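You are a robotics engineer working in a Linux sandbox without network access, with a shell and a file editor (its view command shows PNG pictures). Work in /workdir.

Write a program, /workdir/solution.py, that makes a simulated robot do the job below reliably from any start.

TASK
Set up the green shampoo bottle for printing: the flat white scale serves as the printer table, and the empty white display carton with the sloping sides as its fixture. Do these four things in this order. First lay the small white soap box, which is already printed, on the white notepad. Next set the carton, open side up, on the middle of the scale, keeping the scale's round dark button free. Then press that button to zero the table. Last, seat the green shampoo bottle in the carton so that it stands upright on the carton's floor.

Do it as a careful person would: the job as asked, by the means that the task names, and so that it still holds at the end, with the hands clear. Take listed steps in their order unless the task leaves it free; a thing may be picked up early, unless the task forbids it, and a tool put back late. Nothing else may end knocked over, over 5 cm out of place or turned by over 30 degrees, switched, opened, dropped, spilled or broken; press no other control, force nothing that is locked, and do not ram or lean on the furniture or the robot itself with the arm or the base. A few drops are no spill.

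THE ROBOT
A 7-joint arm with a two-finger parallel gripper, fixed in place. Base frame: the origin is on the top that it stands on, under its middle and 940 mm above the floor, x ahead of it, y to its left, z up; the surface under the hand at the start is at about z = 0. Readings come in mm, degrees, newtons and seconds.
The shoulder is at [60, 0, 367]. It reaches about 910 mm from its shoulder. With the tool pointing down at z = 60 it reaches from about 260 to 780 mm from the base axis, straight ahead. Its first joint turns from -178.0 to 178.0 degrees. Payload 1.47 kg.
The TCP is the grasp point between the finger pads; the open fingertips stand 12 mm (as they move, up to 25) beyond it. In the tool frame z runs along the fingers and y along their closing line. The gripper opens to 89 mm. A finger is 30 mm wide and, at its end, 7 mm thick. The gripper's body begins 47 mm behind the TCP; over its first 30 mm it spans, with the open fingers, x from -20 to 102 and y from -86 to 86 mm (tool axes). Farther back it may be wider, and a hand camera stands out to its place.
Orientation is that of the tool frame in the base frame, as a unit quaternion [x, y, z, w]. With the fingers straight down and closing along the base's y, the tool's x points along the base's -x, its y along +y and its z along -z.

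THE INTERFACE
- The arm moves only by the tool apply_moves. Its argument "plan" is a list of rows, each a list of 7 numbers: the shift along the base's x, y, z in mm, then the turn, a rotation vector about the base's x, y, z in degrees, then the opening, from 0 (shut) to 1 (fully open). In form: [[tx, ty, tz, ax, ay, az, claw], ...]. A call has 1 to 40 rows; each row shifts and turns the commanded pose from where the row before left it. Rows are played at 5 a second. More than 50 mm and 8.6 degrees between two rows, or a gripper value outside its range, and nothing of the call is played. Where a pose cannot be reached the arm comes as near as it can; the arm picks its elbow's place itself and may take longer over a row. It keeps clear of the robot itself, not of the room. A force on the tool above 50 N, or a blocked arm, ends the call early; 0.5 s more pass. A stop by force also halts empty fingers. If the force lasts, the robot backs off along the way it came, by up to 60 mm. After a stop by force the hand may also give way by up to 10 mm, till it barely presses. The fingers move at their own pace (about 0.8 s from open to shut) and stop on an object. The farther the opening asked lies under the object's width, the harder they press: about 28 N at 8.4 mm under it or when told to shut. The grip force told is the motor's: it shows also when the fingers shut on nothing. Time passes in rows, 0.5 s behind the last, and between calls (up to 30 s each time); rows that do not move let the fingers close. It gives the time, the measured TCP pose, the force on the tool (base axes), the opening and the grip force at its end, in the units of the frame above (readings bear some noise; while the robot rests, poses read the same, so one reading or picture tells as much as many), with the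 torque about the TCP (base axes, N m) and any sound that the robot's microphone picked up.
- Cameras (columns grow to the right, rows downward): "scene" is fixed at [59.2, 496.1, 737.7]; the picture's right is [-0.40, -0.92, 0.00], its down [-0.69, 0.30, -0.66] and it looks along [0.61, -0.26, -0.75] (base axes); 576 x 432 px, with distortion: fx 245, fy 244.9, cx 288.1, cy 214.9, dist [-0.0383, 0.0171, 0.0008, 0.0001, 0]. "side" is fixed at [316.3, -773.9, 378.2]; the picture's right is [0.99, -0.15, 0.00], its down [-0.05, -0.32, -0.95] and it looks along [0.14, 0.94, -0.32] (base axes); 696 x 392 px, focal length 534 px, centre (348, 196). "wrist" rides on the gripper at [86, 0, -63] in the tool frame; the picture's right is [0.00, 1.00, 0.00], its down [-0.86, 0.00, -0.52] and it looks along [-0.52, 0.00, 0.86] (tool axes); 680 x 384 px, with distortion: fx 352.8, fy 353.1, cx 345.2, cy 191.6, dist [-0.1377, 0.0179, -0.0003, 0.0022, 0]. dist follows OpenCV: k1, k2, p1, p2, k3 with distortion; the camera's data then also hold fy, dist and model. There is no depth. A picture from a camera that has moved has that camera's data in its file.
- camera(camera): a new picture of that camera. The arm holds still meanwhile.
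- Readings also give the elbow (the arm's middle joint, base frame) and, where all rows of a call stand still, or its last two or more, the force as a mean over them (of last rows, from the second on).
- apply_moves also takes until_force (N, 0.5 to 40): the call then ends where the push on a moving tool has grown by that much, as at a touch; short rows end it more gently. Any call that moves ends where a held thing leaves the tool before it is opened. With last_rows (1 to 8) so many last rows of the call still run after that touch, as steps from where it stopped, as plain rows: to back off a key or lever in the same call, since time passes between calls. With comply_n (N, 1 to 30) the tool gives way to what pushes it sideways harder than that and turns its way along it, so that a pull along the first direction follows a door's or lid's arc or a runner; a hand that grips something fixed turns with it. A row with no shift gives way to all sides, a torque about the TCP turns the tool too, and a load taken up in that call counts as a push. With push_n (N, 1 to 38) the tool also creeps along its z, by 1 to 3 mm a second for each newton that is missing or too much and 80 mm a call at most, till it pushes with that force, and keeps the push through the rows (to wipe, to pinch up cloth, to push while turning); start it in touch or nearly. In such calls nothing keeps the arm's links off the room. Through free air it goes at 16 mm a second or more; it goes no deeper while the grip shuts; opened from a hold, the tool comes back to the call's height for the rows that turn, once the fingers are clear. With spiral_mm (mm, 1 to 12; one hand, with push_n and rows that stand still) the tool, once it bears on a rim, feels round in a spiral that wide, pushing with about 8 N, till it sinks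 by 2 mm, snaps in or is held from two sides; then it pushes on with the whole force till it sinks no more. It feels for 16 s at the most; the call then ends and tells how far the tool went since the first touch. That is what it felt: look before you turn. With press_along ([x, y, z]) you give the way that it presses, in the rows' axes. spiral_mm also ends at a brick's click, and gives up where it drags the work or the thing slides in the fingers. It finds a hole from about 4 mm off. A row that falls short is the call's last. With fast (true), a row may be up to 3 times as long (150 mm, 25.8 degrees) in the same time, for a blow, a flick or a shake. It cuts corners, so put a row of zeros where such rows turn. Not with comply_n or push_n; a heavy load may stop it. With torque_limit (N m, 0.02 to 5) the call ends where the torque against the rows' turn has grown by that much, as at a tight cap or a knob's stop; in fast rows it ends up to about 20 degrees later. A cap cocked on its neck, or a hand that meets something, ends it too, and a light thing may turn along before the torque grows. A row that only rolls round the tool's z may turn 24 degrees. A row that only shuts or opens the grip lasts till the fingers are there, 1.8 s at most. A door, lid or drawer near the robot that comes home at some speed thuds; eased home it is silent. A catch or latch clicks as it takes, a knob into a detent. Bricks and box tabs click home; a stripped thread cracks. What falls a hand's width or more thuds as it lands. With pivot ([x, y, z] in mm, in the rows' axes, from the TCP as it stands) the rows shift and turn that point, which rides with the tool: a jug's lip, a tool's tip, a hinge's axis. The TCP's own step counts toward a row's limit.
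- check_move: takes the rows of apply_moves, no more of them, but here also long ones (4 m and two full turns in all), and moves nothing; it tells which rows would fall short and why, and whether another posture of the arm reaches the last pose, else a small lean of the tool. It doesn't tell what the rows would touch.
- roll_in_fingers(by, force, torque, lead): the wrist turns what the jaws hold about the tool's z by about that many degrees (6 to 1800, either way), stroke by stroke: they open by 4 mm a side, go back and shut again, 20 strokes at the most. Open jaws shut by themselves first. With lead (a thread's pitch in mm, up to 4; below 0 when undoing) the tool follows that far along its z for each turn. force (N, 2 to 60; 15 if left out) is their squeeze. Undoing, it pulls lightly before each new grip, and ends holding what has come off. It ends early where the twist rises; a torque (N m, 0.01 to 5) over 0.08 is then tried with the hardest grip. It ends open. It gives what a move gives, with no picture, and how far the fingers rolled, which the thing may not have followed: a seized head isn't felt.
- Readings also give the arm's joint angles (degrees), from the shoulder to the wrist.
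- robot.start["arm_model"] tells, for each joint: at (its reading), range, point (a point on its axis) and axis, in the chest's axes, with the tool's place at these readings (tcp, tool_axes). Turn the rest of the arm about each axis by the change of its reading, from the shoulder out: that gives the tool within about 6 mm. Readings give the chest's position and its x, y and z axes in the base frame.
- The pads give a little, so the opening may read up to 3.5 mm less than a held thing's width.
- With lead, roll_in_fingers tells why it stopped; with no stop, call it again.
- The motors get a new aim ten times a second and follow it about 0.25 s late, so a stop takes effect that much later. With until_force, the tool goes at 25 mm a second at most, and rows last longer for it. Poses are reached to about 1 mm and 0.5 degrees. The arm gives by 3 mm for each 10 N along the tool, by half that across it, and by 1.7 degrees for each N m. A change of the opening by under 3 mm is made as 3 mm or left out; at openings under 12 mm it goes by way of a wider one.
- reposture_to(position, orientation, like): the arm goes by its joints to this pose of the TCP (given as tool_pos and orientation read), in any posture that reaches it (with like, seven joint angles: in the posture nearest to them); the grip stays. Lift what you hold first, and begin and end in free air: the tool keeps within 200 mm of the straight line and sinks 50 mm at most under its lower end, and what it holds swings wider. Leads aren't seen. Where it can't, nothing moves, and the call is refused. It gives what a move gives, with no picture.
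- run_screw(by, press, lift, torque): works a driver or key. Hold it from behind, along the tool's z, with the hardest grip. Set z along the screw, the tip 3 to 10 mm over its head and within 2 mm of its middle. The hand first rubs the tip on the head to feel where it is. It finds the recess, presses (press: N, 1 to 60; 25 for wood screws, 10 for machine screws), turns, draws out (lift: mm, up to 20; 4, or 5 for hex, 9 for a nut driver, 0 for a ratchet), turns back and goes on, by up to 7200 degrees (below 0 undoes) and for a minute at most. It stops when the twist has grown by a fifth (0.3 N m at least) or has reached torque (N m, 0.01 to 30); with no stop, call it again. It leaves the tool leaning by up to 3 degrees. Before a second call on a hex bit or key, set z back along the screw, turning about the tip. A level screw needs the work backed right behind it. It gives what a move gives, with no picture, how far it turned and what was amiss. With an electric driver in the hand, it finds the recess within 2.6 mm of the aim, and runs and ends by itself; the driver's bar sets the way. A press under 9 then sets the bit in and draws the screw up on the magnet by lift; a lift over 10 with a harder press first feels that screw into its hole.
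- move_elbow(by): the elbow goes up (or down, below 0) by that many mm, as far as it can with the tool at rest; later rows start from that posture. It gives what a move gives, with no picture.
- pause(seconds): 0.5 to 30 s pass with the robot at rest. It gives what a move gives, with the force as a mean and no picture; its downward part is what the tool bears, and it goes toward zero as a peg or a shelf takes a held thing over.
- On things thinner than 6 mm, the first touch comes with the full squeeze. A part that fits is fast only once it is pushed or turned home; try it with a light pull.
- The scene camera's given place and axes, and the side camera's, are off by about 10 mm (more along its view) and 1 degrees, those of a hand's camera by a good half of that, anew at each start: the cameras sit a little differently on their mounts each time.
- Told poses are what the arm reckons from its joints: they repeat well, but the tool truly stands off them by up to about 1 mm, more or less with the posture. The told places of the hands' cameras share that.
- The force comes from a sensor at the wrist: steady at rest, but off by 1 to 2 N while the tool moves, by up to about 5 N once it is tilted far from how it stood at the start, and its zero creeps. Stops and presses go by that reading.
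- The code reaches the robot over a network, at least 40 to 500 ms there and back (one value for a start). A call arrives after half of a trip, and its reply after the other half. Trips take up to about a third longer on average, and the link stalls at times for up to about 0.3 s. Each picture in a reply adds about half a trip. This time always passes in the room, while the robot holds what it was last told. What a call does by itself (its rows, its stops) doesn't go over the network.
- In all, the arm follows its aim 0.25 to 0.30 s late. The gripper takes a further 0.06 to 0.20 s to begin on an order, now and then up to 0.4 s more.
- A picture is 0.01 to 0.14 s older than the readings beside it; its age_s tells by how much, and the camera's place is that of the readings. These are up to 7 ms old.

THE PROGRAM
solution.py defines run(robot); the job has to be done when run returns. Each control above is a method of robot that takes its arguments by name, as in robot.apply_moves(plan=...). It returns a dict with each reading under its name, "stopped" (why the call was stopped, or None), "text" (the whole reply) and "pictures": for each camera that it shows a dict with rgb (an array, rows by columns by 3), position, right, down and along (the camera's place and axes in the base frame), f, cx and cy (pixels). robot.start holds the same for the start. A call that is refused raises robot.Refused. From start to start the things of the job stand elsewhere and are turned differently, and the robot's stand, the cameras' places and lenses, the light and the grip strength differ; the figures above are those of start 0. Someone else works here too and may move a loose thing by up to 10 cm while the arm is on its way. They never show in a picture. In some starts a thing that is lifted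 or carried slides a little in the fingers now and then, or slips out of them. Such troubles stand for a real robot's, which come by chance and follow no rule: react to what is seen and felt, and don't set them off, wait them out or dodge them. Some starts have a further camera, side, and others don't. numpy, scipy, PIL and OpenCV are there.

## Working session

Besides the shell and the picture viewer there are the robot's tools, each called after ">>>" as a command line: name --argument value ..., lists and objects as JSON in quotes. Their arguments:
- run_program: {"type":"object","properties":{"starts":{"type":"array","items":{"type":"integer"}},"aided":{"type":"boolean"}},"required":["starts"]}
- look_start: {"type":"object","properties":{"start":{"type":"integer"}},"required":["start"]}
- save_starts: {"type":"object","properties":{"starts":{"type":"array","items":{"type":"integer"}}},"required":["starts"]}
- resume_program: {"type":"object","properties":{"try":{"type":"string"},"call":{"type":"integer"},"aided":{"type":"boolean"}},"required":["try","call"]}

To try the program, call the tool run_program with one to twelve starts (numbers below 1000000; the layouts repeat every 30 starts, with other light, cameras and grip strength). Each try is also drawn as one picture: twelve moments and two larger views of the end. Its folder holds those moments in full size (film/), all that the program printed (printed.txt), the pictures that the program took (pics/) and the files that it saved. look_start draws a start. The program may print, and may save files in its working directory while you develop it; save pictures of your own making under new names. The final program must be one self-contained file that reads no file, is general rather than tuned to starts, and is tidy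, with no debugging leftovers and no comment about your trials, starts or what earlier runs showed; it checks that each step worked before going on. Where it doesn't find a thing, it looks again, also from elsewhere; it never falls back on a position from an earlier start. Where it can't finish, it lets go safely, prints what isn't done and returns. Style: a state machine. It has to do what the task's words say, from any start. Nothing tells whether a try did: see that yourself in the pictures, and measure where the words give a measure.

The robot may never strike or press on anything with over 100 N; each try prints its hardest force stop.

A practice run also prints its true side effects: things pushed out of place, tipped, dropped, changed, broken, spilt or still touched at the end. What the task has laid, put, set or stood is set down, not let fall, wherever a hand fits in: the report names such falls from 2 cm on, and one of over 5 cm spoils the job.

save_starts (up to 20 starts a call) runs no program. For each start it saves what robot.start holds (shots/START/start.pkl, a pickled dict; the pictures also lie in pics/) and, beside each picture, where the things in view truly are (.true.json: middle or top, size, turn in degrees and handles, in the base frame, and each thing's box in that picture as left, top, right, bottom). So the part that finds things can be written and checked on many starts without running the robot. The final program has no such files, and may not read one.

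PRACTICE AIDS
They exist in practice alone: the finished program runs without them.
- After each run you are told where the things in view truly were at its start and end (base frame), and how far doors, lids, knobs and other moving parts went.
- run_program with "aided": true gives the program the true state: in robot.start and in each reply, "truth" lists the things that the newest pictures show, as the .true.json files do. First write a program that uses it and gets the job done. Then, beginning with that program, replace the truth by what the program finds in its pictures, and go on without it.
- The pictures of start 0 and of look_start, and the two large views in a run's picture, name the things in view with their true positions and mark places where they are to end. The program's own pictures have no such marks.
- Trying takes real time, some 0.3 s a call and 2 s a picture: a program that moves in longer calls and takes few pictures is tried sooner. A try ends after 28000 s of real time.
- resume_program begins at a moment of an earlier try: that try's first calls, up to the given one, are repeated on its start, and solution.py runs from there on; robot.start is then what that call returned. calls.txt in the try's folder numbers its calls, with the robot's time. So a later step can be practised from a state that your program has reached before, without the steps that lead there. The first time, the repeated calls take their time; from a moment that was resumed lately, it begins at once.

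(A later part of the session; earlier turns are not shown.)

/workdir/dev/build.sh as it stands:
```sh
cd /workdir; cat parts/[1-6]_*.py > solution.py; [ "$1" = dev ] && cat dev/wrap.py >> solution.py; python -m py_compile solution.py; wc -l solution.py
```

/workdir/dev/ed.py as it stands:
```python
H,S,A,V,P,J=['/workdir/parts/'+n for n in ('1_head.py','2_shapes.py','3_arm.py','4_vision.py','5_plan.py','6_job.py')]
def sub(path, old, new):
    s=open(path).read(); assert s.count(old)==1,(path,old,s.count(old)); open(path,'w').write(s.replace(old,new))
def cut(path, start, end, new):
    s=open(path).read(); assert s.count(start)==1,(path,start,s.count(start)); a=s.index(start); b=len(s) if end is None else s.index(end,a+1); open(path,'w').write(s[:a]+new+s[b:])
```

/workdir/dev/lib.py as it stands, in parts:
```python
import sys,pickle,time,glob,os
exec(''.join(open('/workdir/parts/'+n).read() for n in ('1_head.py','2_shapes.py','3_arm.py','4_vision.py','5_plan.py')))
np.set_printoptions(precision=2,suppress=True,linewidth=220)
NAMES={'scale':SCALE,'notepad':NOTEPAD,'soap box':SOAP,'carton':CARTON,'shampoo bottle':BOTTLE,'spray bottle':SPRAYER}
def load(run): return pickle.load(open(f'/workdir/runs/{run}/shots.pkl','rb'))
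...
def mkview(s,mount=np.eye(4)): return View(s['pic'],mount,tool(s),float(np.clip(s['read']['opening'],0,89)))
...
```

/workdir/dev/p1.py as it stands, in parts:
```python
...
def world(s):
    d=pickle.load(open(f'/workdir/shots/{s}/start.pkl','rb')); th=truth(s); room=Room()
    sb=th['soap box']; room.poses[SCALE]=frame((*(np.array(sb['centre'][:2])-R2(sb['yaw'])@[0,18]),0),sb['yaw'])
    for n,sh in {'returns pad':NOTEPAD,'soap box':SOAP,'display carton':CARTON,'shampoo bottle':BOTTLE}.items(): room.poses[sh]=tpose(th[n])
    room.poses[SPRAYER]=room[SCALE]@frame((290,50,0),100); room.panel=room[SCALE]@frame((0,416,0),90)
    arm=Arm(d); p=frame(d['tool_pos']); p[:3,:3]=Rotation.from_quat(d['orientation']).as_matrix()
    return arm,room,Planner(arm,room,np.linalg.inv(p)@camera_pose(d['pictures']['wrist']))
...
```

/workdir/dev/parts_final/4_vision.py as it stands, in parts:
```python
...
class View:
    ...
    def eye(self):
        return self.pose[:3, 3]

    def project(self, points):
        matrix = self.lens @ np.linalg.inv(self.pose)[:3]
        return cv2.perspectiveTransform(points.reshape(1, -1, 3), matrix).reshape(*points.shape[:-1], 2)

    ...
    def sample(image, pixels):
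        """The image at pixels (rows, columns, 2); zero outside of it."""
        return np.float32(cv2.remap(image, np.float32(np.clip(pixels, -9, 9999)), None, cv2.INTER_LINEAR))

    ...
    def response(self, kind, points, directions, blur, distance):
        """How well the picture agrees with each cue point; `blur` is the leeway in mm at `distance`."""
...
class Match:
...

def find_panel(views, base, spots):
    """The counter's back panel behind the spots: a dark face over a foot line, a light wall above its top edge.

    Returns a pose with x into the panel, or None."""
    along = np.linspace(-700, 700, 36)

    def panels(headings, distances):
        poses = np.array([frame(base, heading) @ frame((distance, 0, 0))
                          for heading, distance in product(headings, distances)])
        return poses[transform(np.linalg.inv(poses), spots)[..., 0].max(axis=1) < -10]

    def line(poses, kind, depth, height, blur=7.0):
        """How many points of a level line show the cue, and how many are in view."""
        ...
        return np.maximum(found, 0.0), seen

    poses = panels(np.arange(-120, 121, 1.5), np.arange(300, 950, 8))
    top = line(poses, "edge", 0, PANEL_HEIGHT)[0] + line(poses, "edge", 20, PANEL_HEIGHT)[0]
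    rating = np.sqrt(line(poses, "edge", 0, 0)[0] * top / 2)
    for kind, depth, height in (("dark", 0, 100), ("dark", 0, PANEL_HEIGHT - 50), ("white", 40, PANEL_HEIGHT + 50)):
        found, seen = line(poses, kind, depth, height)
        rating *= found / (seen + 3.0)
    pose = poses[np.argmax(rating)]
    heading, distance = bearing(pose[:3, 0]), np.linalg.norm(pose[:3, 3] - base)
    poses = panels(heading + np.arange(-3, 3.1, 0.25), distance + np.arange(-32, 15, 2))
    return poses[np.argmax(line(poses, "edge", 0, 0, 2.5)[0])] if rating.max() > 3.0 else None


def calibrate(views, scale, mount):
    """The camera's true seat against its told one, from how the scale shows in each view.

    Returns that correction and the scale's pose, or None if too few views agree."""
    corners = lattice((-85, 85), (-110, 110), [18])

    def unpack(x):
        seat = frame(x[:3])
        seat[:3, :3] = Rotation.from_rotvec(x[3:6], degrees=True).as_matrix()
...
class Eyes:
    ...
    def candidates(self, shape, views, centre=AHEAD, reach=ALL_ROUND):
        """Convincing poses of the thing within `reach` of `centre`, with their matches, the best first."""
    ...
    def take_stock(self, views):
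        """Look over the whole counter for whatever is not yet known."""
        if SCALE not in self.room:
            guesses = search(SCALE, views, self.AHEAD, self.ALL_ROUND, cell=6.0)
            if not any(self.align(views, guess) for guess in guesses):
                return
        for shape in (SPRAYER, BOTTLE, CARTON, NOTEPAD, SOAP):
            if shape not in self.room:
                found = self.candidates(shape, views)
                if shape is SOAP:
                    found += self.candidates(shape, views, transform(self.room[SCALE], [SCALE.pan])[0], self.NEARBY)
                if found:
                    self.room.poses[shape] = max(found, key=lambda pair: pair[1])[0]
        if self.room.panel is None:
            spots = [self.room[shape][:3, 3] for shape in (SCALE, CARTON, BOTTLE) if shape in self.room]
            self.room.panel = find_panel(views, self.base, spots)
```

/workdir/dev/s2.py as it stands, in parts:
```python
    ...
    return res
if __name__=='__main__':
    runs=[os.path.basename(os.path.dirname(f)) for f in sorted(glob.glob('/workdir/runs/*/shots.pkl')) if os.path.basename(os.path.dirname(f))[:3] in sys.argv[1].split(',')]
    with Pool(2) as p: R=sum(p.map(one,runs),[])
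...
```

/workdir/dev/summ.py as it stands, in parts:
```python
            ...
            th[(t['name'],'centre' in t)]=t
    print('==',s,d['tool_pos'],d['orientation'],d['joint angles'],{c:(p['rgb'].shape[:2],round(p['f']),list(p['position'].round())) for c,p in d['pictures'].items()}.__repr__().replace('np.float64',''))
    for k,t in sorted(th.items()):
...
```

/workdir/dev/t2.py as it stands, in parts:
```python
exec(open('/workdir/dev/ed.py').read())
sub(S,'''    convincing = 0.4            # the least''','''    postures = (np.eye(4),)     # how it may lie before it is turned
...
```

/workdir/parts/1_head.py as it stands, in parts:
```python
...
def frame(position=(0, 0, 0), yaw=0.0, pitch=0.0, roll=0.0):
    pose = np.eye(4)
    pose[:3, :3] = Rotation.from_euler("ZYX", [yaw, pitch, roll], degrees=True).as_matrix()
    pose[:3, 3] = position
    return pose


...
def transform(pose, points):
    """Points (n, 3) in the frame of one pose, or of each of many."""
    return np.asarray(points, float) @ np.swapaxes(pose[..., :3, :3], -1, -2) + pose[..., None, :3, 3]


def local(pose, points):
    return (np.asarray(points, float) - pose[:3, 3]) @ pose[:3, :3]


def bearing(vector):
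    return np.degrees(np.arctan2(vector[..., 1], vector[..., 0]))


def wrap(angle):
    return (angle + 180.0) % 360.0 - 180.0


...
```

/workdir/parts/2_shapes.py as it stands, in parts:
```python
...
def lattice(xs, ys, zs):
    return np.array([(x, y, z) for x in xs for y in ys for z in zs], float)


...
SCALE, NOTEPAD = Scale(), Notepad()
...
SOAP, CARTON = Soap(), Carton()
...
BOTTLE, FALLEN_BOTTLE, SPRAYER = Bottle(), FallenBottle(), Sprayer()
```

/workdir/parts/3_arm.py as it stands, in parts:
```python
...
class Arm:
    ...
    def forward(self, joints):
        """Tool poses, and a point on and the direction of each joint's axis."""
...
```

```bash
cd /workdir && grep -h "  panel" runs/*/dev.txt | sed 's/np.float64//g' | awk '{print $3}' | sort | uniq -c; cat > dev/s3.py <<'EOF'
exec(open('/workdir/dev/lib.py').read())
for run in sys.argv[1:]:
    sh=load(run); nxt=sh[-1] if len(sh)<13 else sh[12]; views=[mkview(s,nxt['mount']) for s in sh[:10]]
    sc=nxt['room']['scale']; true=sc@frame((0,416,0),90); along=np.linspace(-700,700,36)
    ds=np.arange(-16,32,2); poses=np.array([true@frame((d,0,0)) for d in ds]); print(run); print('       ',ds)
    pts=np.float32(transform(poses,lattice([0],along,[0]))); tot=0
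    for v in views:
        shown=v.sample(v.clear,v.project(pts))*(local(v.pose,pts)[...,2]>0)
        f=(shown*v.response('edge',pts,poses[:,None,:3,1],2.5,v.eye[2]+100)).sum(1); tot=tot+f
        if shown.sum()>0: print(f'{-local(true,v.eye)[0]:5.0f}  ',f.round().astype(int))
    print('sum    ',tot.round().astype(int))
EOF
python dev/s3.py 026_start77 026_start57 026_start50
```

```text
      3 ((-414.0),
      5 ((-415.0),
     22 ((-416.0),
      9 ((-417.0),
      2 ((-418.0),
      2 ((-428.0),
      1 ((-429.0),
      1 None
026_start77
        [-16 -14 -12 -10  -8  -6  -4  -2   0   2   4   6   8  10  12  14  16  18  20  22  24  26  28  30]
  617   [ 0  0  0  1  3  5  7  8 10 12  9  5  4  5  5  5  5  4  3  3  2  2  2  1]
  373   [1 1 1 1 1 1 1 4 7 8 7 3 2 4 6 8 8 7 5 3 2 2 1 1]
  157   [ 2  3  3  3  2  1  1  2  4  6  5  4  5  7  8  8  7  6  5  6  8 10  9  6]
   41   [ 3  3  4  4  3  3  5  9 13 14 12 10 11 15 17 14  9  4  2  2  3  4  4  4]
   66   [2 2 3 4 4 3 3 3 2 2 2 2 3 4 6 8 8 5 2 1 1 1 1 1]
  105   [2 3 3 3 4 5 4 3 3 4 4 5 7 8 6 3 1 1 2 5 9 8 4 1]
   32   [ 2  2  4  5  4  2  2  3  3  4  5  6  7  8 11  9  4  1  1  1  0  1  2  1]
  155   [2 2 2 3 2 2 3 4 4 4 3 1 1 3 3 2 2 1 1 0 0 0 0 0]
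  418   [-1  0  1  1  1  1  1  3  4  7  6  3  2  3  4  4  4  4  3  2  2  2  2  2]
  694   [1 1 1 1 1 1 1 2 4 7 7 4 2 1 1 2 2 2 2 1 1 2 2 2]
sum     [14 17 22 25 24 23 28 40 54 67 60 44 43 57 69 66 50 36 27 25 29 31 27 19]
026_start57
        [-16 -14 -12 -10  -8  -6  -4  -2   0   2   4   6   8  10  12  14  16  18  20  22  24  26  28  30]
  327   [1 1 1 1 2 2 4 5 6 5 3 2 3 5 7 8 7 6 5 4 4 4 4 4]
  134   [ 1  1  1  2  2  3  3  3  4  4  5  6  6  7  7  7  7  7  8  9 10 10  8  6]
   63   [ 3  3  4  4  4  6  8  8  8  9 10 11 13 13 14 15 16 15 12  8  6  3  2  2]
  133   [3 3 2 2 1 2 2 3 4 3 3 3 4 3 2 2 2 3 3 4 4 5 4 3]
  325   [0 0 0 0 0 0 0 0 0 0 0 0 0 0 0 0 0 0 0 0 0 0 0 0]
  410   [0 0 1 2 2 2 3 3 3 3 3 3 2 2 2 2 2 3 5 5 3 2 1 1]
  161   [1 3 4 3 3 4 5 5 5 6 7 6 4 5 8 9 9 7 6 5 2 1 1 1]
   63   [ 1  3  3  1  2  5  6  5  5  6  9  9  8  9 12 12  9  7  6  4  2  1  1  1]
  164   [2 2 3 3 2 2 2 2 4 7 9 5 3 4 4 4 4 3 2 1 0 0 0 0]
  412   [0 1 1 2 2 3 4 3 5 8 6 3 2 2 3 4 4 3 2 2 2 2 2 2]
sum     [11 17 20 19 22 29 36 39 43 51 55 49 44 51 59 62 59 53 48 42 33 27 23 19]
026_start50
        [-16 -14 -12 -10  -8  -6  -4  -2   0   2   4   6   8  10  12  14  16  18  20  22  24  26  28  30]
  100   [ 2  2  3  3  3  3  3  4  5  6  6  6  6  7  9 10 12 14 15 14 10  6  4  3]
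  257   [0 0 0 1 1 2 2 3 5 7 8 6 4 4 6 8 8 7 6 5 4 3 2 2]
  495   [1 2 2 2 2 2 2 3 6 9 8 6 5 6 7 8 8 6 5 3 2 2 1 1]
  732   [ 0  1  1  1  1  1  1  3  4  4  1  0  0  1  1  1  0  0 -1 -1 -1 -1 -1 -1]
  768   [-1 -1  0  0  0  0  0  0  1  3  4  3  1  0  0  1  1  2  2  2  1  1  0  0]
  495   [-1  0  1  1  0  1  2  3  3  7  9  6  3  3  3  3  3  3  4  4  3  2  2  1]
  220   [2 2 2 3 3 2 2 2 3 7 8 5 4 4 4 4 3 3 2 1 0 0 0 0]
   74   [3 4 3 2 3 4 3 3 3 5 5 5 7 9 8 5 3 3 4 4 2 1 0 0]
sum     [ 7 10 11 12 13 14 15 19 29 47 50 37 30 34 38 40 39 38 37 31 22 14  9  7]
```

```bash
cd /workdir && grep -l "panel None" runs/*/dev.txt; cat > /tmp/e.py <<'EOF'
exec(open('/workdir/dev/ed.py').read())
sub(V,'''    return poses[np.argmax(line(poses, "edge", 0, 0, 2.5)[0])] if rating.max() > 3.0 else None
''','''    nearness = np.exp(-np.linalg.norm(poses[:, :3, 3] - base, axis=1) / 50)     # of two lines, the nearer is safer
    return poses[np.argmax(nearness * line(poses, "edge", 0, 0, 2.5)[0])] if rating.max() > 3.0 else None
''')
sub(V,'''                if shape is SOAP:
                    found += self.candidates(shape, views, transform(self.room[SCALE], [SCALE.pan])[0], self.NEARBY)
''','''                if shape is SOAP:   # being just printed, it is likeliest to lie on the printer table
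                    pan = transform(self.room[SCALE], [SCALE.pan])[0]
                    found += [(pose, match + 0.1) for pose, match in self.candidates(shape, views, pan, self.NEARBY)]
''')
EOF
python /tmp/e.py; cat > dev/s4.py <<'EOF'
src=open('/workdir/dev/lib.py').read().replace("for n in ('1_head","for n in ('1_head")
exec(src)
code=open('/workdir/parts/4_vision.py').read(); a=code.index('def find_panel'); b=code.index('def calibrate')
exec(code[a:b].replace('if rating.max() > 3.0 else None',',rating.max()'))
from multiprocessing import Pool
def one(run):
    sh=load(run)
    if len(sh)<12 or not sh[9]['tag'].startswith('survey') or 'scale' not in sh[11]['room']: return ''
    nxt=sh[11]; views=[mkview(s,nxt['mount']) for s in sh[:10]]; R=nxt['room']
    p,r=find_panel(views,np.array([60.,0,0]),[R[k][:3,3] for k in ('scale','carton','shampoo bottle') if k in R])
    return f"{run[4:].replace('start','')}:{local(p,R['scale'][:3,3])[0]:.0f}/{wrap(bearing(p[:3,0])-bearing(R['scale'][:3,0]))-90:.1f}/r{r:.0f}"
if __name__=='__main__':
    runs=[os.path.basename(os.path.dirname(f)) for f in sorted(glob.glob('/workdir/runs/*/shots.pkl')) if os.path.basename(os.path.dirname(f))[:3] in sys.argv[1].split(',')]
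    with Pool(2) as p: print('  '.join(p.map(one,runs)))
EOF
python dev/s4.py 008,009,010,011,012,013,014,018; python dev/s4.py 026
```

```text
runs/007_start7/dev.txt
11:-418/0.1/r15  12:-417/-0.0/r15  4:-417/-0.2/r22  8:-418/-0.2/r15        2:-415/-0.0/r22    13:-417/-0.3/r15  14:-417/0.0/r18  15:-421/-0.2/r38  9:-418/-0.2/r26  0:-426/2.0/r24  1:-416/-0.1/r30  3:-414/-0.3/r19  5:-416/-0.2/r38  16:-377/-3.0/r35  17:-417/0.1/r33  18:-414/-0.4/r16  19:-411/-0.4/r25  32:-414/-0.6/r20  33:-414/-0.4/r21  37:-417/-0.1/r13  38:-418/-0.1/r27  62:-413/-0.7/r20  63:-413/-0.5/r18  67:-416/-0.0/r14  68:-419/1.0/r21  36:-416/-0.4/r26  40:-429/2.4/r24  41:-416/-0.2/r17  43:-416/-0.1/r15
50:-419/-0.2/r27  51:-414/-0.1/r33  52:-415/-0.1/r33  53:-416/-0.2/r16  54:-416/-0.2/r19  55:-416/-0.3/r15  56:-416/0.0/r20  57:-417/-0.6/r51  58:-417/0.1/r31  59:-416/-0.2/r12  70:-417/-0.3/r24  77:-429/2.2/r46
```

```bash
cd /workdir && cat > /tmp/e.py <<'EOF'
exec(open('/workdir/dev/ed.py').read())
cut(V,'    pose = poses[np.argmax(rating)]\n','\n\ndef calibrate','''    if rating.max() < 3.0:
        return None
    pose = poses[np.argmax(rating)]
    heading, distance = bearing(pose[:3, 0]), np.linalg.norm(pose[:3, 3] - base)
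    poses = panels(heading + np.arange(-3, 3.1, 0.25), distance + np.arange(-32, 15, 2))
    pose = poses[np.argmax(line(poses, "edge", 0, 0, 2.5)[0])]
    poses = np.array([pose @ frame((nearer, 0, 0)) for nearer in (-15, -12, -9, 0)])
    found, _ = line(poses, "edge", 0, 0, 2.5)
    return poses[np.argmax(found >= 0.75 * found[-1])]      # of two lines side by side, the nearer is the foot
''')
EOF
python /tmp/e.py; sed -i "s/^exec(code\[a:b\].*/exec(code[a:b])/; s/p,r=find_panel/r=0; p=find_panel/" dev/s4.py
python dev/s4.py 008,009,010,011,012,013,014,018; python dev/s4.py 026
```

```text
11:-418/0.1/r0  12:-417/-0.0/r0  4:-417/-0.2/r0  8:-418/-0.2/r0        2:-416/-0.3/r0    13:-417/-0.3/r0  14:-417/0.0/r0  15:-421/-0.2/r0  9:-418/-0.2/r0  0:-416/-0.2/r0  1:-416/-0.1/r0  3:-414/-0.3/r0  5:-418/-0.2/r0  16:-415/-0.0/r0  17:-417/0.1/r0  18:-414/-0.4/r0  19:-411/-0.4/r0  32:-414/-0.6/r0  33:-414/-0.4/r0  37:-417/-0.1/r0  38:-418/-0.8/r0  62:-415/-0.7/r0  63:-413/-0.5/r0  67:-416/-0.0/r0  68:-418/-0.2/r0  36:-416/-0.4/r0  40:-417/-0.1/r0  41:-418/-0.2/r0  43:-416/-0.1/r0
50:-419/-0.2/r0  51:-414/-0.1/r0  52:-415/-0.1/r0  53:-416/-0.2/r0  54:-416/-0.2/r0  55:-416/-0.3/r0  56:-416/0.0/r0  57:-419/-0.1/r0  58:-417/0.1/r0  59:-416/-0.2/r0  70:-417/-0.3/r0  77:-417/-0.0/r0
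```

```bash
cd /workdir && cat > dev/p4.py <<'EOF'
exec(open('/workdir/dev/p1.py').read().split("if __name__")[0])
from scipy.optimize import minimize
arm,room,pl=world(10); cap=transform(room[BOTTLE],[(0,0,166)])[0]; print(cap)
for target in (cap,cap-(0,0,50)):
    best=None
    for k in range(6):
        r=minimize(lambda q:np.linalg.norm(arm.forward(q[None])[0][0][:3,3]-target),np.array([30,80,0,20,0,10,0.])+np.random.randn(7)*10,bounds=arm.limits)
        if best is None or r.fun<best.fun: best=r
    print(best.fun,best.x.round())
for s in range(30):
    arm,room,pl=world(s); print(s,round(np.linalg.norm(room[BOTTLE][:3,3]-arm.base)),end='; ')
EOF
python dev/p4.py
```

```text
[867. 471. 166.]
48.77357364837355 [28. 92. 12. 23.  0.  4. 21.]
60.51634059812158 [ 38.  99. -50.  23.   0.   4. 100.]
0 684; 1 783; 2 620; 3 613; 4 792; 5 688; 6 694; 7 701; 8 722; 9 743; 10 934; 11 796; 12 611; 13 727; 14 775; 15 710; 16 762; 17 680; 18 753; 19 750; 20 848; 21 778; 22 716; 23 731; 24 808; 25 776; 26 754; 27 704; 28 738; 29 753; 
```

```bash
cd /workdir && bash dev/build.sh && awk 'length>120{print FILENAME": "FNR}' solution.py; python -m pyflakes solution.py 2>&1 | head; grep -n "open(\|pickle\|truth" solution.py; cp solution.py dev/solution_027.py; python - <<'EOF'
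import random
random.seed(20251225)
L=list(range(30)); random.shuffle(L)
print([(30*random.randrange(100,33000)+l,l) for l in L])
EOF
```

```text
1744 solution.py
python3.13: No module named pyflakes
[(427152, 12), (164916, 6), (168007, 7), (269499, 9), (843581, 11), (504827, 17), (844793, 23), (527484, 24), (197281, 1), (640105, 25), (552790, 10), (186918, 18), (4385, 5), (873989, 29), (412432, 22), (222063, 3), (461404, 4), (974144, 14), (163928, 8), (322130, 20), (659866, 16), (338391, 21), (103423, 13), (107115, 15), (124887, 27), (108109, 19), (52620, 0), (640856, 26), (816542, 2), (538888, 28)]
```

>>> run_program --starts '[486257]'

```text
start 486257: the program ran to its end; ended at 400 s after 215 calls; force stops 1, the hardest at 54 N; side effects: sugar tray broken; picture: runs/027_start486257/film.png
truly, at the start (base frame, mm): soap box middle [529.0, -390.0, 35.0], turned -45.0 degrees; returns pad middle [141.0, -341.0, 3.0], turned 147.0 degrees; display carton middle [604.0, -103.0, 48.0], turned -157.0 degrees; kitchen scale pan top [529.0, -390.0, 18.0], turned -45.0 degrees; kitchen scale tare button middle [494.0, -503.0, 19.0], slid to -0.0 (shut 0.0, open 2.0); shampoo bottle middle [670.0, -301.0, 91.0], turned -139.0 degrees; display carton top [604.0, -103.0, 3.0], turned -157.0 degrees; black cloth mask pack middle [394.0, 52.0, 27.0], turned 54.0 degrees; pink and green mask pack middle [428.0, 82.0, 22.0], turned 151.0 degrees; kids mask pack middle [435.0, 42.0, 6.0], turned 121.0 degrees; kids mask pack middle [339.0, 201.0, 45.0], turned 71.0 degrees; kids mask pack middle [292.0, 220.0, 67.0], turned 142.0 degrees; kids mask pack middle [306.0, 243.0, 57.0], turned 134.0 degrees; black cloth mask pack middle [295.0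, 205.0, 31.0], turned 103.0 degrees; kids mask pack middle [333.0, 247.0, 21.0], turned 55.0 degrees; kids mask pack middle [241.0, 298.0, 35.0], turned 173.0 degrees
truly, at the end (base frame, mm): soap box middle [138.0, -343.0, 23.0], turned -124.0 degrees; returns pad middle [141.0, -342.0, 3.0], turned 147.0 degrees; display carton middle [525.0, -391.0, 61.0], turned -134.0 degrees; kitchen scale pan top [529.0, -390.0, 18.0], turned -45.0 degrees; kitchen scale tare button middle [495.0, -503.0, 19.0], slid to -0.0 (shut 0.0, open 2.0); shampoo bottle middle [523.0, -390.0, 111.0], turned -172.0 degrees; display carton top [524.0, -390.0, 17.0], turned -134.0 degrees
truly, parts that move: kitchen scale tare button slides from 0 (shut) to 2 (open) mm: -0 at the start, -0 to 2 on the way, -0 at the end; spray bottle trigger turns from 0 (shut) to 20 (open) degrees: -0 at the start, -0 to -0 on the way, -0 at the end
ZERO: stopped in row 8: the force on the tool passed its limit at 54 N (the readings are from after the stop); the commanded pose is now the measured one
ZERO: no clear way to the scale's button
Done.
```

View /workdir/runs/027_start486257/film.png

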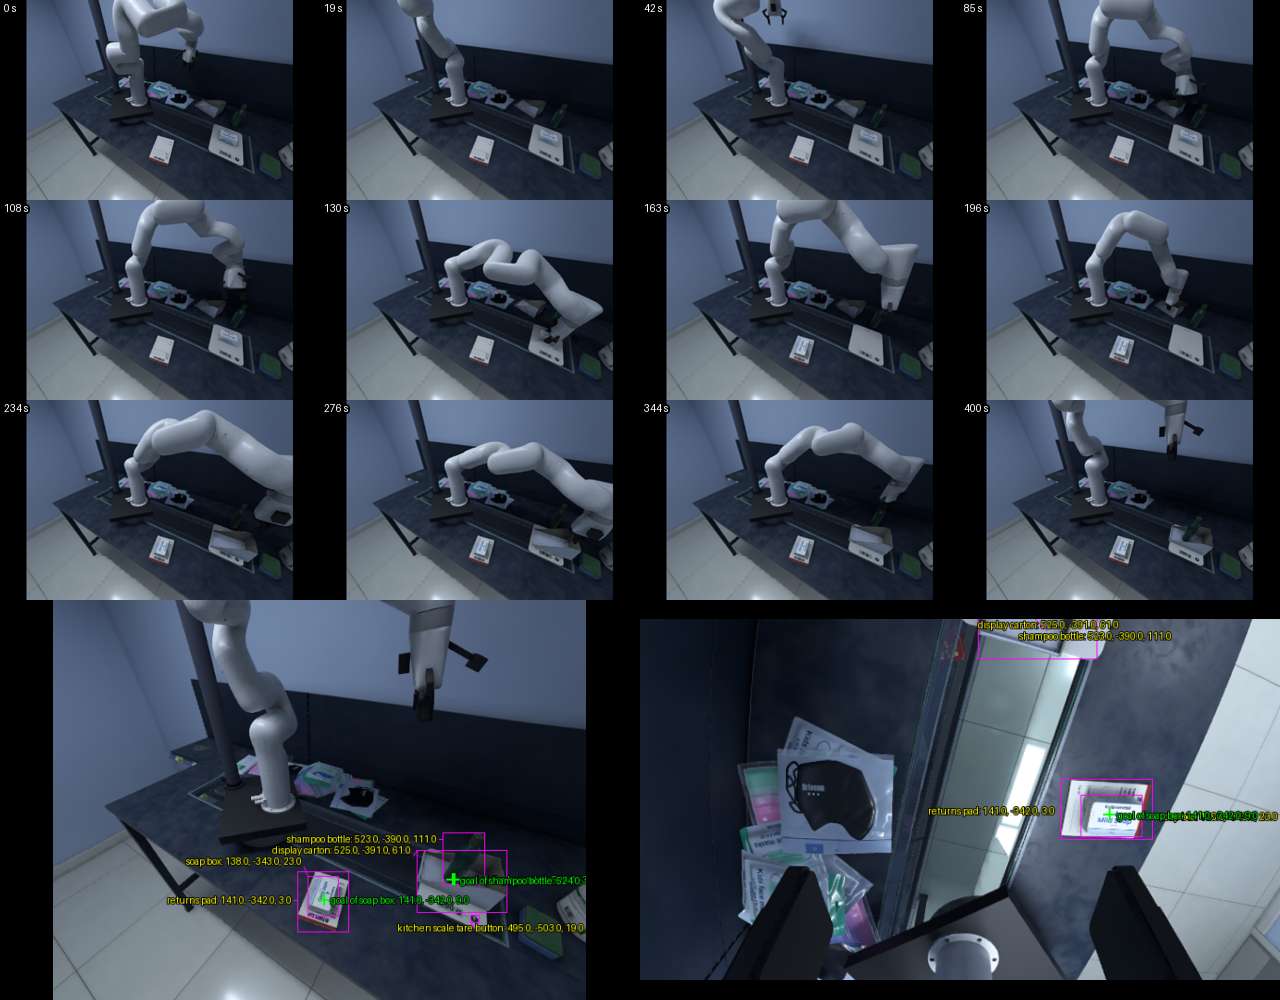

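```bash
cd /workdir && grep -n -i "stop\|limit" runs/027_start486257/calls.txt | cut -c1-200 | head; sed -n '95,175p' runs/027_start486257/calls.txt | cut -c1-130 | grep -v check_move; ls runs/027_start486257/film runs/027_start486257/pics | head -80 | tr '\n' ' '
```

```text
95 191.8 s apply_moves
96 193.7 s apply_moves
98 198.0 s apply_moves
99 202.2 s apply_moves
100 202.6 s camera
101 205.4 s apply_moves
102 208.0 s apply_moves
103 209.7 s apply_moves
104 212.2 s apply_moves
106 214.5 s apply_moves
107 214.9 s camera
109 219.8 s apply_moves
110 220.1 s camera
112 227.9 s apply_moves
113 228.2 s camera
114 231.2 s apply_moves
115 233.8 s apply_moves
117 236.1 s apply_moves
118 236.4 s camera
120 240.4 s apply_moves
121 240.8 s camera
123 245.0 s apply_moves
124 245.3 s camera
126 249.6 s apply_moves
127 251.2 s reposture_to
128 251.6 s camera
130 254.7 s apply_moves
131 255.1 s camera
133 258.6 s apply_moves
134 258.9 s camera
136 263.2 s apply_moves
137 263.6 s camera
138 266.3 s apply_moves
139 266.6 s camera
140 270.4 s apply_moves
141 272.7 s apply_moves
143 275.6 s apply_moves
144 277.3 s apply_moves
145 277.6 s camera
146 280.0 s apply_moves
147 282.6 s apply_moves
148 284.2 s apply_moves
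149 286.8 s apply_moves
151 289.1 s apply_moves
152 289.5 s camera
154 293.1 s apply_moves
155 293.4 s camera
157 296.9 s apply_moves
158 297.2 s camera
160 300.8 s apply_moves
161 301.2 s camera
163 304.8 s apply_moves
164 305.1 s camera
165 308.5 s apply_moves
166 312.5 s apply_moves
167 315.4 s apply_moves
168 315.8 s camera
170 318.9 s apply_moves
171 319.2 s camera
173 323.1 s apply_moves
174 323.4 s camera
runs/027_start486257/film: 00_0s.png 01_19s.png 02_42s.png 03_85s.png 04_108s.png 05_130s.png 06_163s.png 07_196s.png 08_234s.png 09_276s.png 10_344s.png 11_400s.png  runs/027_start486257/pics: 000_scene.json 000_scene.png 000_side.json 000_side.png 000_wrist.json 000_wrist.png 005_wrist.json 005_wrist.png 008_wrist.json 008_wrist.png 013_wrist.json 013_wrist.png 016_wrist.json 016_wrist.png 021_wrist.json 021_wrist.png 025_wrist.json 025_wrist.png 029_wrist.json 029_wrist.png 034_wrist.json 034_wrist.png 037_wrist.json 037_wrist.png 042_wrist.json 042_wrist.png 049_wrist.json 049_wrist.png 053_wrist.json 053_wrist.png 057_wrist.json 057_wrist.png 061_wrist.json 061_wrist.png 065_wrist.json 065_wrist.png 068_wrist.json 068_wrist.png 072_wrist.json 072_wrist.png 075_wrist.json 075_wrist.png 083_wrist.json 083_wrist.png 091_wrist.json 091_wrist.png 095_wrist.json 095_wrist.png 100_wrist.json 100_wrist.png 103_wrist.json 103_wrist.png 107_wrist.json 107_wrist.png 110_wrist.json 110_wrist.png 114_wrist.json 114_wrist.png 116_wrist.json 116_wrist.png 123_wrist.json 123_wrist.png 131_wrist.json 131_wrist.png 135_wrist.json 
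```

```bash
cd /workdir && python - <<'EOF'
import cv2,numpy as np,json
r='runs/027_start486257/'
ims=[cv2.imread(r+p) for p in ('film/08_234s.png','film/09_276s.png','pics/114_wrist.png','pics/116_wrist.png')]
print([None if i is None else i.shape for i in ims])
ims=[cv2.resize(np.uint8(255*(i/255)**.6),(680,int(680*i.shape[0]/i.shape[1]))) for i in ims]
cv2.imwrite('dev/m1.png',np.vstack([np.hstack(ims[:2]),np.hstack(ims[2:])]))
for n in (107,110,114,116,123):
    j=json.load(open(r+f'pics/{n}_wrist.json')); print(n,{k:j[k] for k in j if k in('position','along','time')})
EOF
sed -n '108,120p' runs/027_start486257/calls.txt; ls runs/027_start486257; cat dev/resume.sh
```

```text
[(400, 640, 3), (400, 640, 3), (384, 680, 3), (384, 680, 3)]
107 {'position': [616.9, -165.3, 369.9], 'along': [-0.0844, 0.3167, -0.9448]}
110 {'position': [500.9, -281.7, 304.9], 'along': [0.3633, 0.6238, -0.6921]}
114 {'position': [629.4, -214.5, 245.9], 'along': [-0.2007, 0.4765, -0.856]}
116 {'position': [591.5, -229.6, 180.3], 'along': [-0.2008, 0.4768, -0.8558]}
123 {'position': [563.6, -511.6, 185.5], 'along': [-0.3613, 0.3657, -0.8577]}
108 216.3 s check_move
109 219.8 s apply_moves
110 220.1 s camera
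111 222.0 s check_move
112 227.9 s apply_moves
113 228.2 s camera
114 231.2 s apply_moves
115 233.8 s apply_moves
116 234.4 s check_move
117 236.1 s apply_moves
118 236.4 s camera
119 237.7 s check_move
120 240.4 s apply_moves
calls.txt
film
film.png
pics
printed.txt
solution.py
# usage: resume.sh RUN SHOT  (dev only: preloads the room as it was at that shot)
cd /workdir; bash dev/build.sh dev; python - "$@" <<'Q'
import pickle,sys,re
exec(open('dev/p1.py').read().split('if __name__')[0])
run,i=sys.argv[1],int(sys.argv[2]); s=load(run)[i]; n=int(run.split('start')[1].split('_')[0])%30
d=pickle.load(open(f'shots/{n}/start.pkl','rb')); w=world(n)[1]
l=lambda a: np.array(a).tolist()
open('solution.py','a').write(f'''
_init=Job.__init__
def init(self,robot):
    robot.start.setdefault('arm_model',{ {k:l(v) for k,v in d['arm_model'].items()} })
    robot.start.setdefault('chest position',{l(d['chest position'])})
    robot.start['pictures']=robot.camera(camera='wrist')['pictures']
    _init(self,robot)
    N={{str(x):x for x in (*NEEDED,SPRAYER)}}
    self.room.poses={{N[k]:np.array(v) for k,v in { {k:l(v) for k,v in s['room'].items()} }.items()}}
    self.room.panel=np.array({l(s['panel'])}); self.eyes.mount=np.array({l(s['mount'])})
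    self.done={{SOAP,CARTON,SCALE}}; self.placed={{SOAP,CARTON}}; self.bottles_place=np.array({l(w[BOTTLE])})
Job.__init__=init
Job.survey=lambda self: State.CHOOSE
_go=Mover.go
def go(self,poses,**k):
    _go(self,poses,**k)
    if D.job.holding:
        self.picture(); t=D.raw.get(D.job.subject); p=self.pose@np.linalg.inv(D.job.transfer.grasp.pose)
        L('   held: model',D.job.subject.middle(p).round(),round(np.degrees(np.arccos(min(p[2,2],1)))),'true',t['centre'],t.get('tilt'),'torque',self.reading['ft_torque'],'F',self.reading['wrist_force'],self.reading['gripper_force'])
Mover.go=go
''')
Q
python -m py_compile solution.py
```

View /workdir/dev/m1.png

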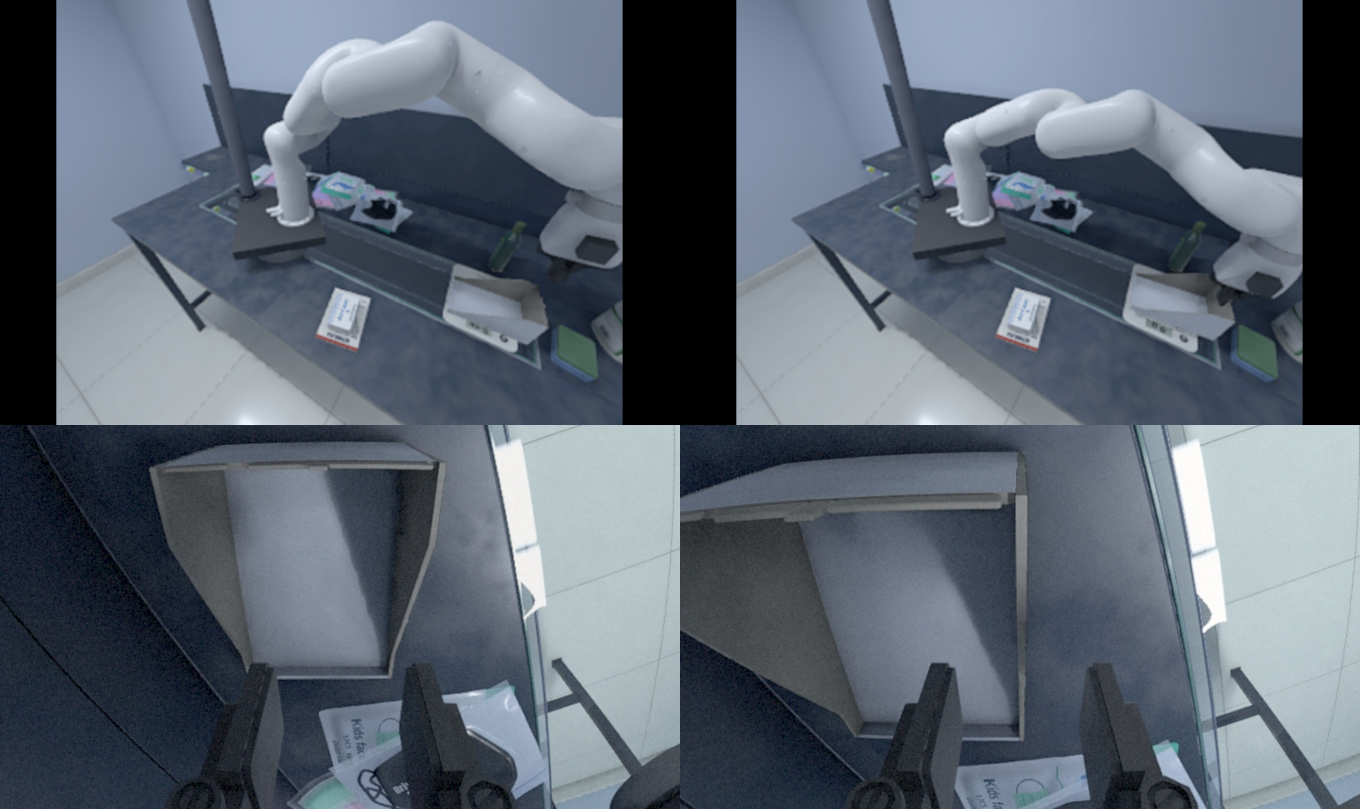

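```bash
cd /workdir && bash dev/build.sh dev
```

```text
1811 solution.py
```

>>> run_program --starts '[486257]' --aided true

```text
start 486257: the program ran to its end; ended at 334 s after 167 calls; force stops 0; side effects: none; picture: runs/028_start486257/film.png
truly, at the start (base frame, mm): soap box middle [529.0, -390.0, 35.0], turned -45.0 degrees; returns pad middle [141.0, -341.0, 3.0], turned 147.0 degrees; display carton middle [604.0, -103.0, 48.0], turned -157.0 degrees; kitchen scale pan top [529.0, -390.0, 18.0], turned -45.0 degrees; kitchen scale tare button middle [494.0, -503.0, 19.0], slid to -0.0 (shut 0.0, open 2.0); shampoo bottle middle [670.0, -301.0, 91.0], turned -139.0 degrees; display carton top [604.0, -103.0, 3.0], turned -157.0 degrees; black cloth mask pack middle [394.0, 52.0, 27.0], turned 54.0 degrees; pink and green mask pack middle [428.0, 82.0, 22.0], turned 151.0 degrees; kids mask pack middle [435.0, 42.0, 6.0], turned 121.0 degrees; kids mask pack middle [339.0, 201.0, 45.0], turned 71.0 degrees; kids mask pack middle [292.0, 220.0, 67.0], turned 142.0 degrees; kids mask pack middle [306.0, 243.0, 57.0], turned 134.0 degrees; black cloth mask pack middle [295.0, 205.0, 31.0], turned 103.0 degrees; kids mask pack middle [333.0, 247.0, 21.0], turned 55.0 degrees; kids mask pack middle [241.0, 298.0, 35.0], turned 173.0 degrees
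truly, at the end (base frame, mm): soap box middle [140.0, -343.0, 23.0], turned -124.0 degrees; returns pad middle [141.0, -342.0, 3.0], turned 146.0 degrees; display carton middle [527.0, -389.0, 65.0], turned -135.0 degrees; kitchen scale pan top [529.0, -390.0, 18.0], turned -45.0 degrees; kitchen scale tare button middle [494.0, -503.0, 19.0], slid to -0.0 (shut 0.0, open 2.0); shampoo bottle middle [526.0, -389.0, 112.0], turned -169.0 degrees; display carton top [527.0, -389.0, 21.0], turned -135.0 degrees
truly, parts that move: kitchen scale tare button slides from 0 (shut) to 2 (open) mm: -0 at the start, -0 to 2 on the way, -0 at the end; spray bottle trigger turns from 0 (shut) to 20 (open) degrees: -0 at the start, -0 to -0 on the way, -0 at the end
Done.
```

```bash
cd /workdir && sed -n '/PLAN carton/,/PLAN shampoo/p' runs/028_start486257/dev.txt | cut -c1-220 | head -70
```

```text
 159.0 PLAN carton
 166.7    find scale #21 n1 True m 0.59 cov 1.00 at [ 516 -402    0] err [0 1 0] 0
 172.4    find scale #22 n2 True m 0.62 cov 1.00 at [ 516 -403    0] err [0 0 0] 0
 180.9    reposture [-11.   9.   0. 116.  -2.  43.   6.]
 180.9    find carton #23 n1 True m 0.53 cov 0.90 at [ 604 -100    0] err [0 3 0] 0
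 185.8    find carton #24 n2 True m 0.50 cov 1.00 at [ 605 -104    0] err [ 1 -1  0] 0
 185.8 APPROACH carton
 191.8    find carton #25 n1 True m 0.51 cov 0.82 at [ 605 -104    0] err [ 1 -1  0] 0
 195.1    find carton #26 n1 True m 0.48 cov 0.62 at [ 603 -105    0] err [-1 -2  0] 0
 199.4 GRASP carton
 201.2    grip 0.0 -> 2.8
 201.2 CARRY carton
 201.2    way True [44, 44, 44, 53, 53, 53, 53, 53, 53, 53, 53] grasp [60. 25. 69.] tilt 0 J [ -9.  35.  -7. 116.   9.  30.  44.]
 210.6    [truth] carton [604.0, -103.0, 48.0] -157.0 -> [527.0, -389.0, 97.0] -135.0 tilt 0
 210.6    find scale #27 n1 True m 0.48 cov 0.60 at [ 515 -402    0] err [-1  1  0] 0
 210.6 SET_DOWN carton
 216.2    stop: touch dz 27.0 F [0.0, -0.4, 0.9] open 2.4
 217.8    grip 27.0 -> 26.8
 220.4 CHECK carton
 223.0    [truth] carton [527.0, -389.0, 97.0] -135.0 -> [527.0, -389.0, 66.0] -135.0 tilt 0
 223.0    find carton #28 n1 True m 0.55 cov 0.93 at [ 527 -391   18] err [ 0 -2  0] 0
 228.7    find carton #29 n2 True m 0.52 cov 1.00 at [ 527 -392   18] err [ 0 -3  0] 0
 228.7    find scale #29 n2 True m 0.65 cov 0.90 at [ 516 -403    0] err [0 0 0] 0
 228.7 ZERO scale
 237.4    find scale #30 n1 True m 0.56 cov 0.59 at [ 514 -402    0] err [-2  1  0] 0
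 248.0 PLAN shampoo bottle
```

```bash
cd /workdir && python - <<'EOF'
import cv2,numpy as np,json,glob,re
r='runs/027_start486257/'
cams=[l.split()[:2] for l in open(r+'calls.txt') if 'camera' in l]
pics=sorted(glob.glob(r+'pics/*_wrist.png'))[1:]
print(len(cams),len(pics))
ims=[]
for (n,t),p in zip(cams,pics):
    if 200<float(t)<242:
        j=json.load(open(p[:-3]+'json')); print(n,t,p[-13:],j['position'],j['along'],j['right'])
        i=cv2.imread(p); i=np.uint8(255*(i/255)**.7); cv2.putText(i,f'{n} {t}',(5,20),0,.7,(0,255,0),2); ims.append(i)
ims=ims[:6]
cv2.imwrite('dev/m1.png',np.vstack([np.hstack(ims[k:k+2]) for k in (0,2,4)]))
EOF
```

```text
59 59
100 202.6 123_wrist.png [563.6, -511.6, 185.5] [-0.3613, 0.3657, -0.8577] [-0.7087, -0.7055, -0.0022]
107 214.9 131_wrist.png [574.4, -436.6, 388.0] [-0.2408, 0.2278, -0.9434] [-0.7043, -0.7099, 0.0084]
110 220.1 135_wrist.png [423.2, -568.4, 323.2] [0.3543, 0.6285, -0.6925] [-0.8681, 0.4963, 0.0063]
113 228.2 138_wrist.png [553.8, -441.5, 234.7] [-0.364, -0.3705, -0.8546] [0.7091, -0.7051, 0.0036]
118 236.4 144_wrist.png [561.7, -356.9, 331.1] [-0.2388, -0.2393, -0.9411] [0.7052, -0.709, 0.0012]
121 240.8 147_wrist.png [513.8, -197.5, 265.8] [-0.0033, -0.7289, -0.6847] [1.0, -0.0021, -0.0026]
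```

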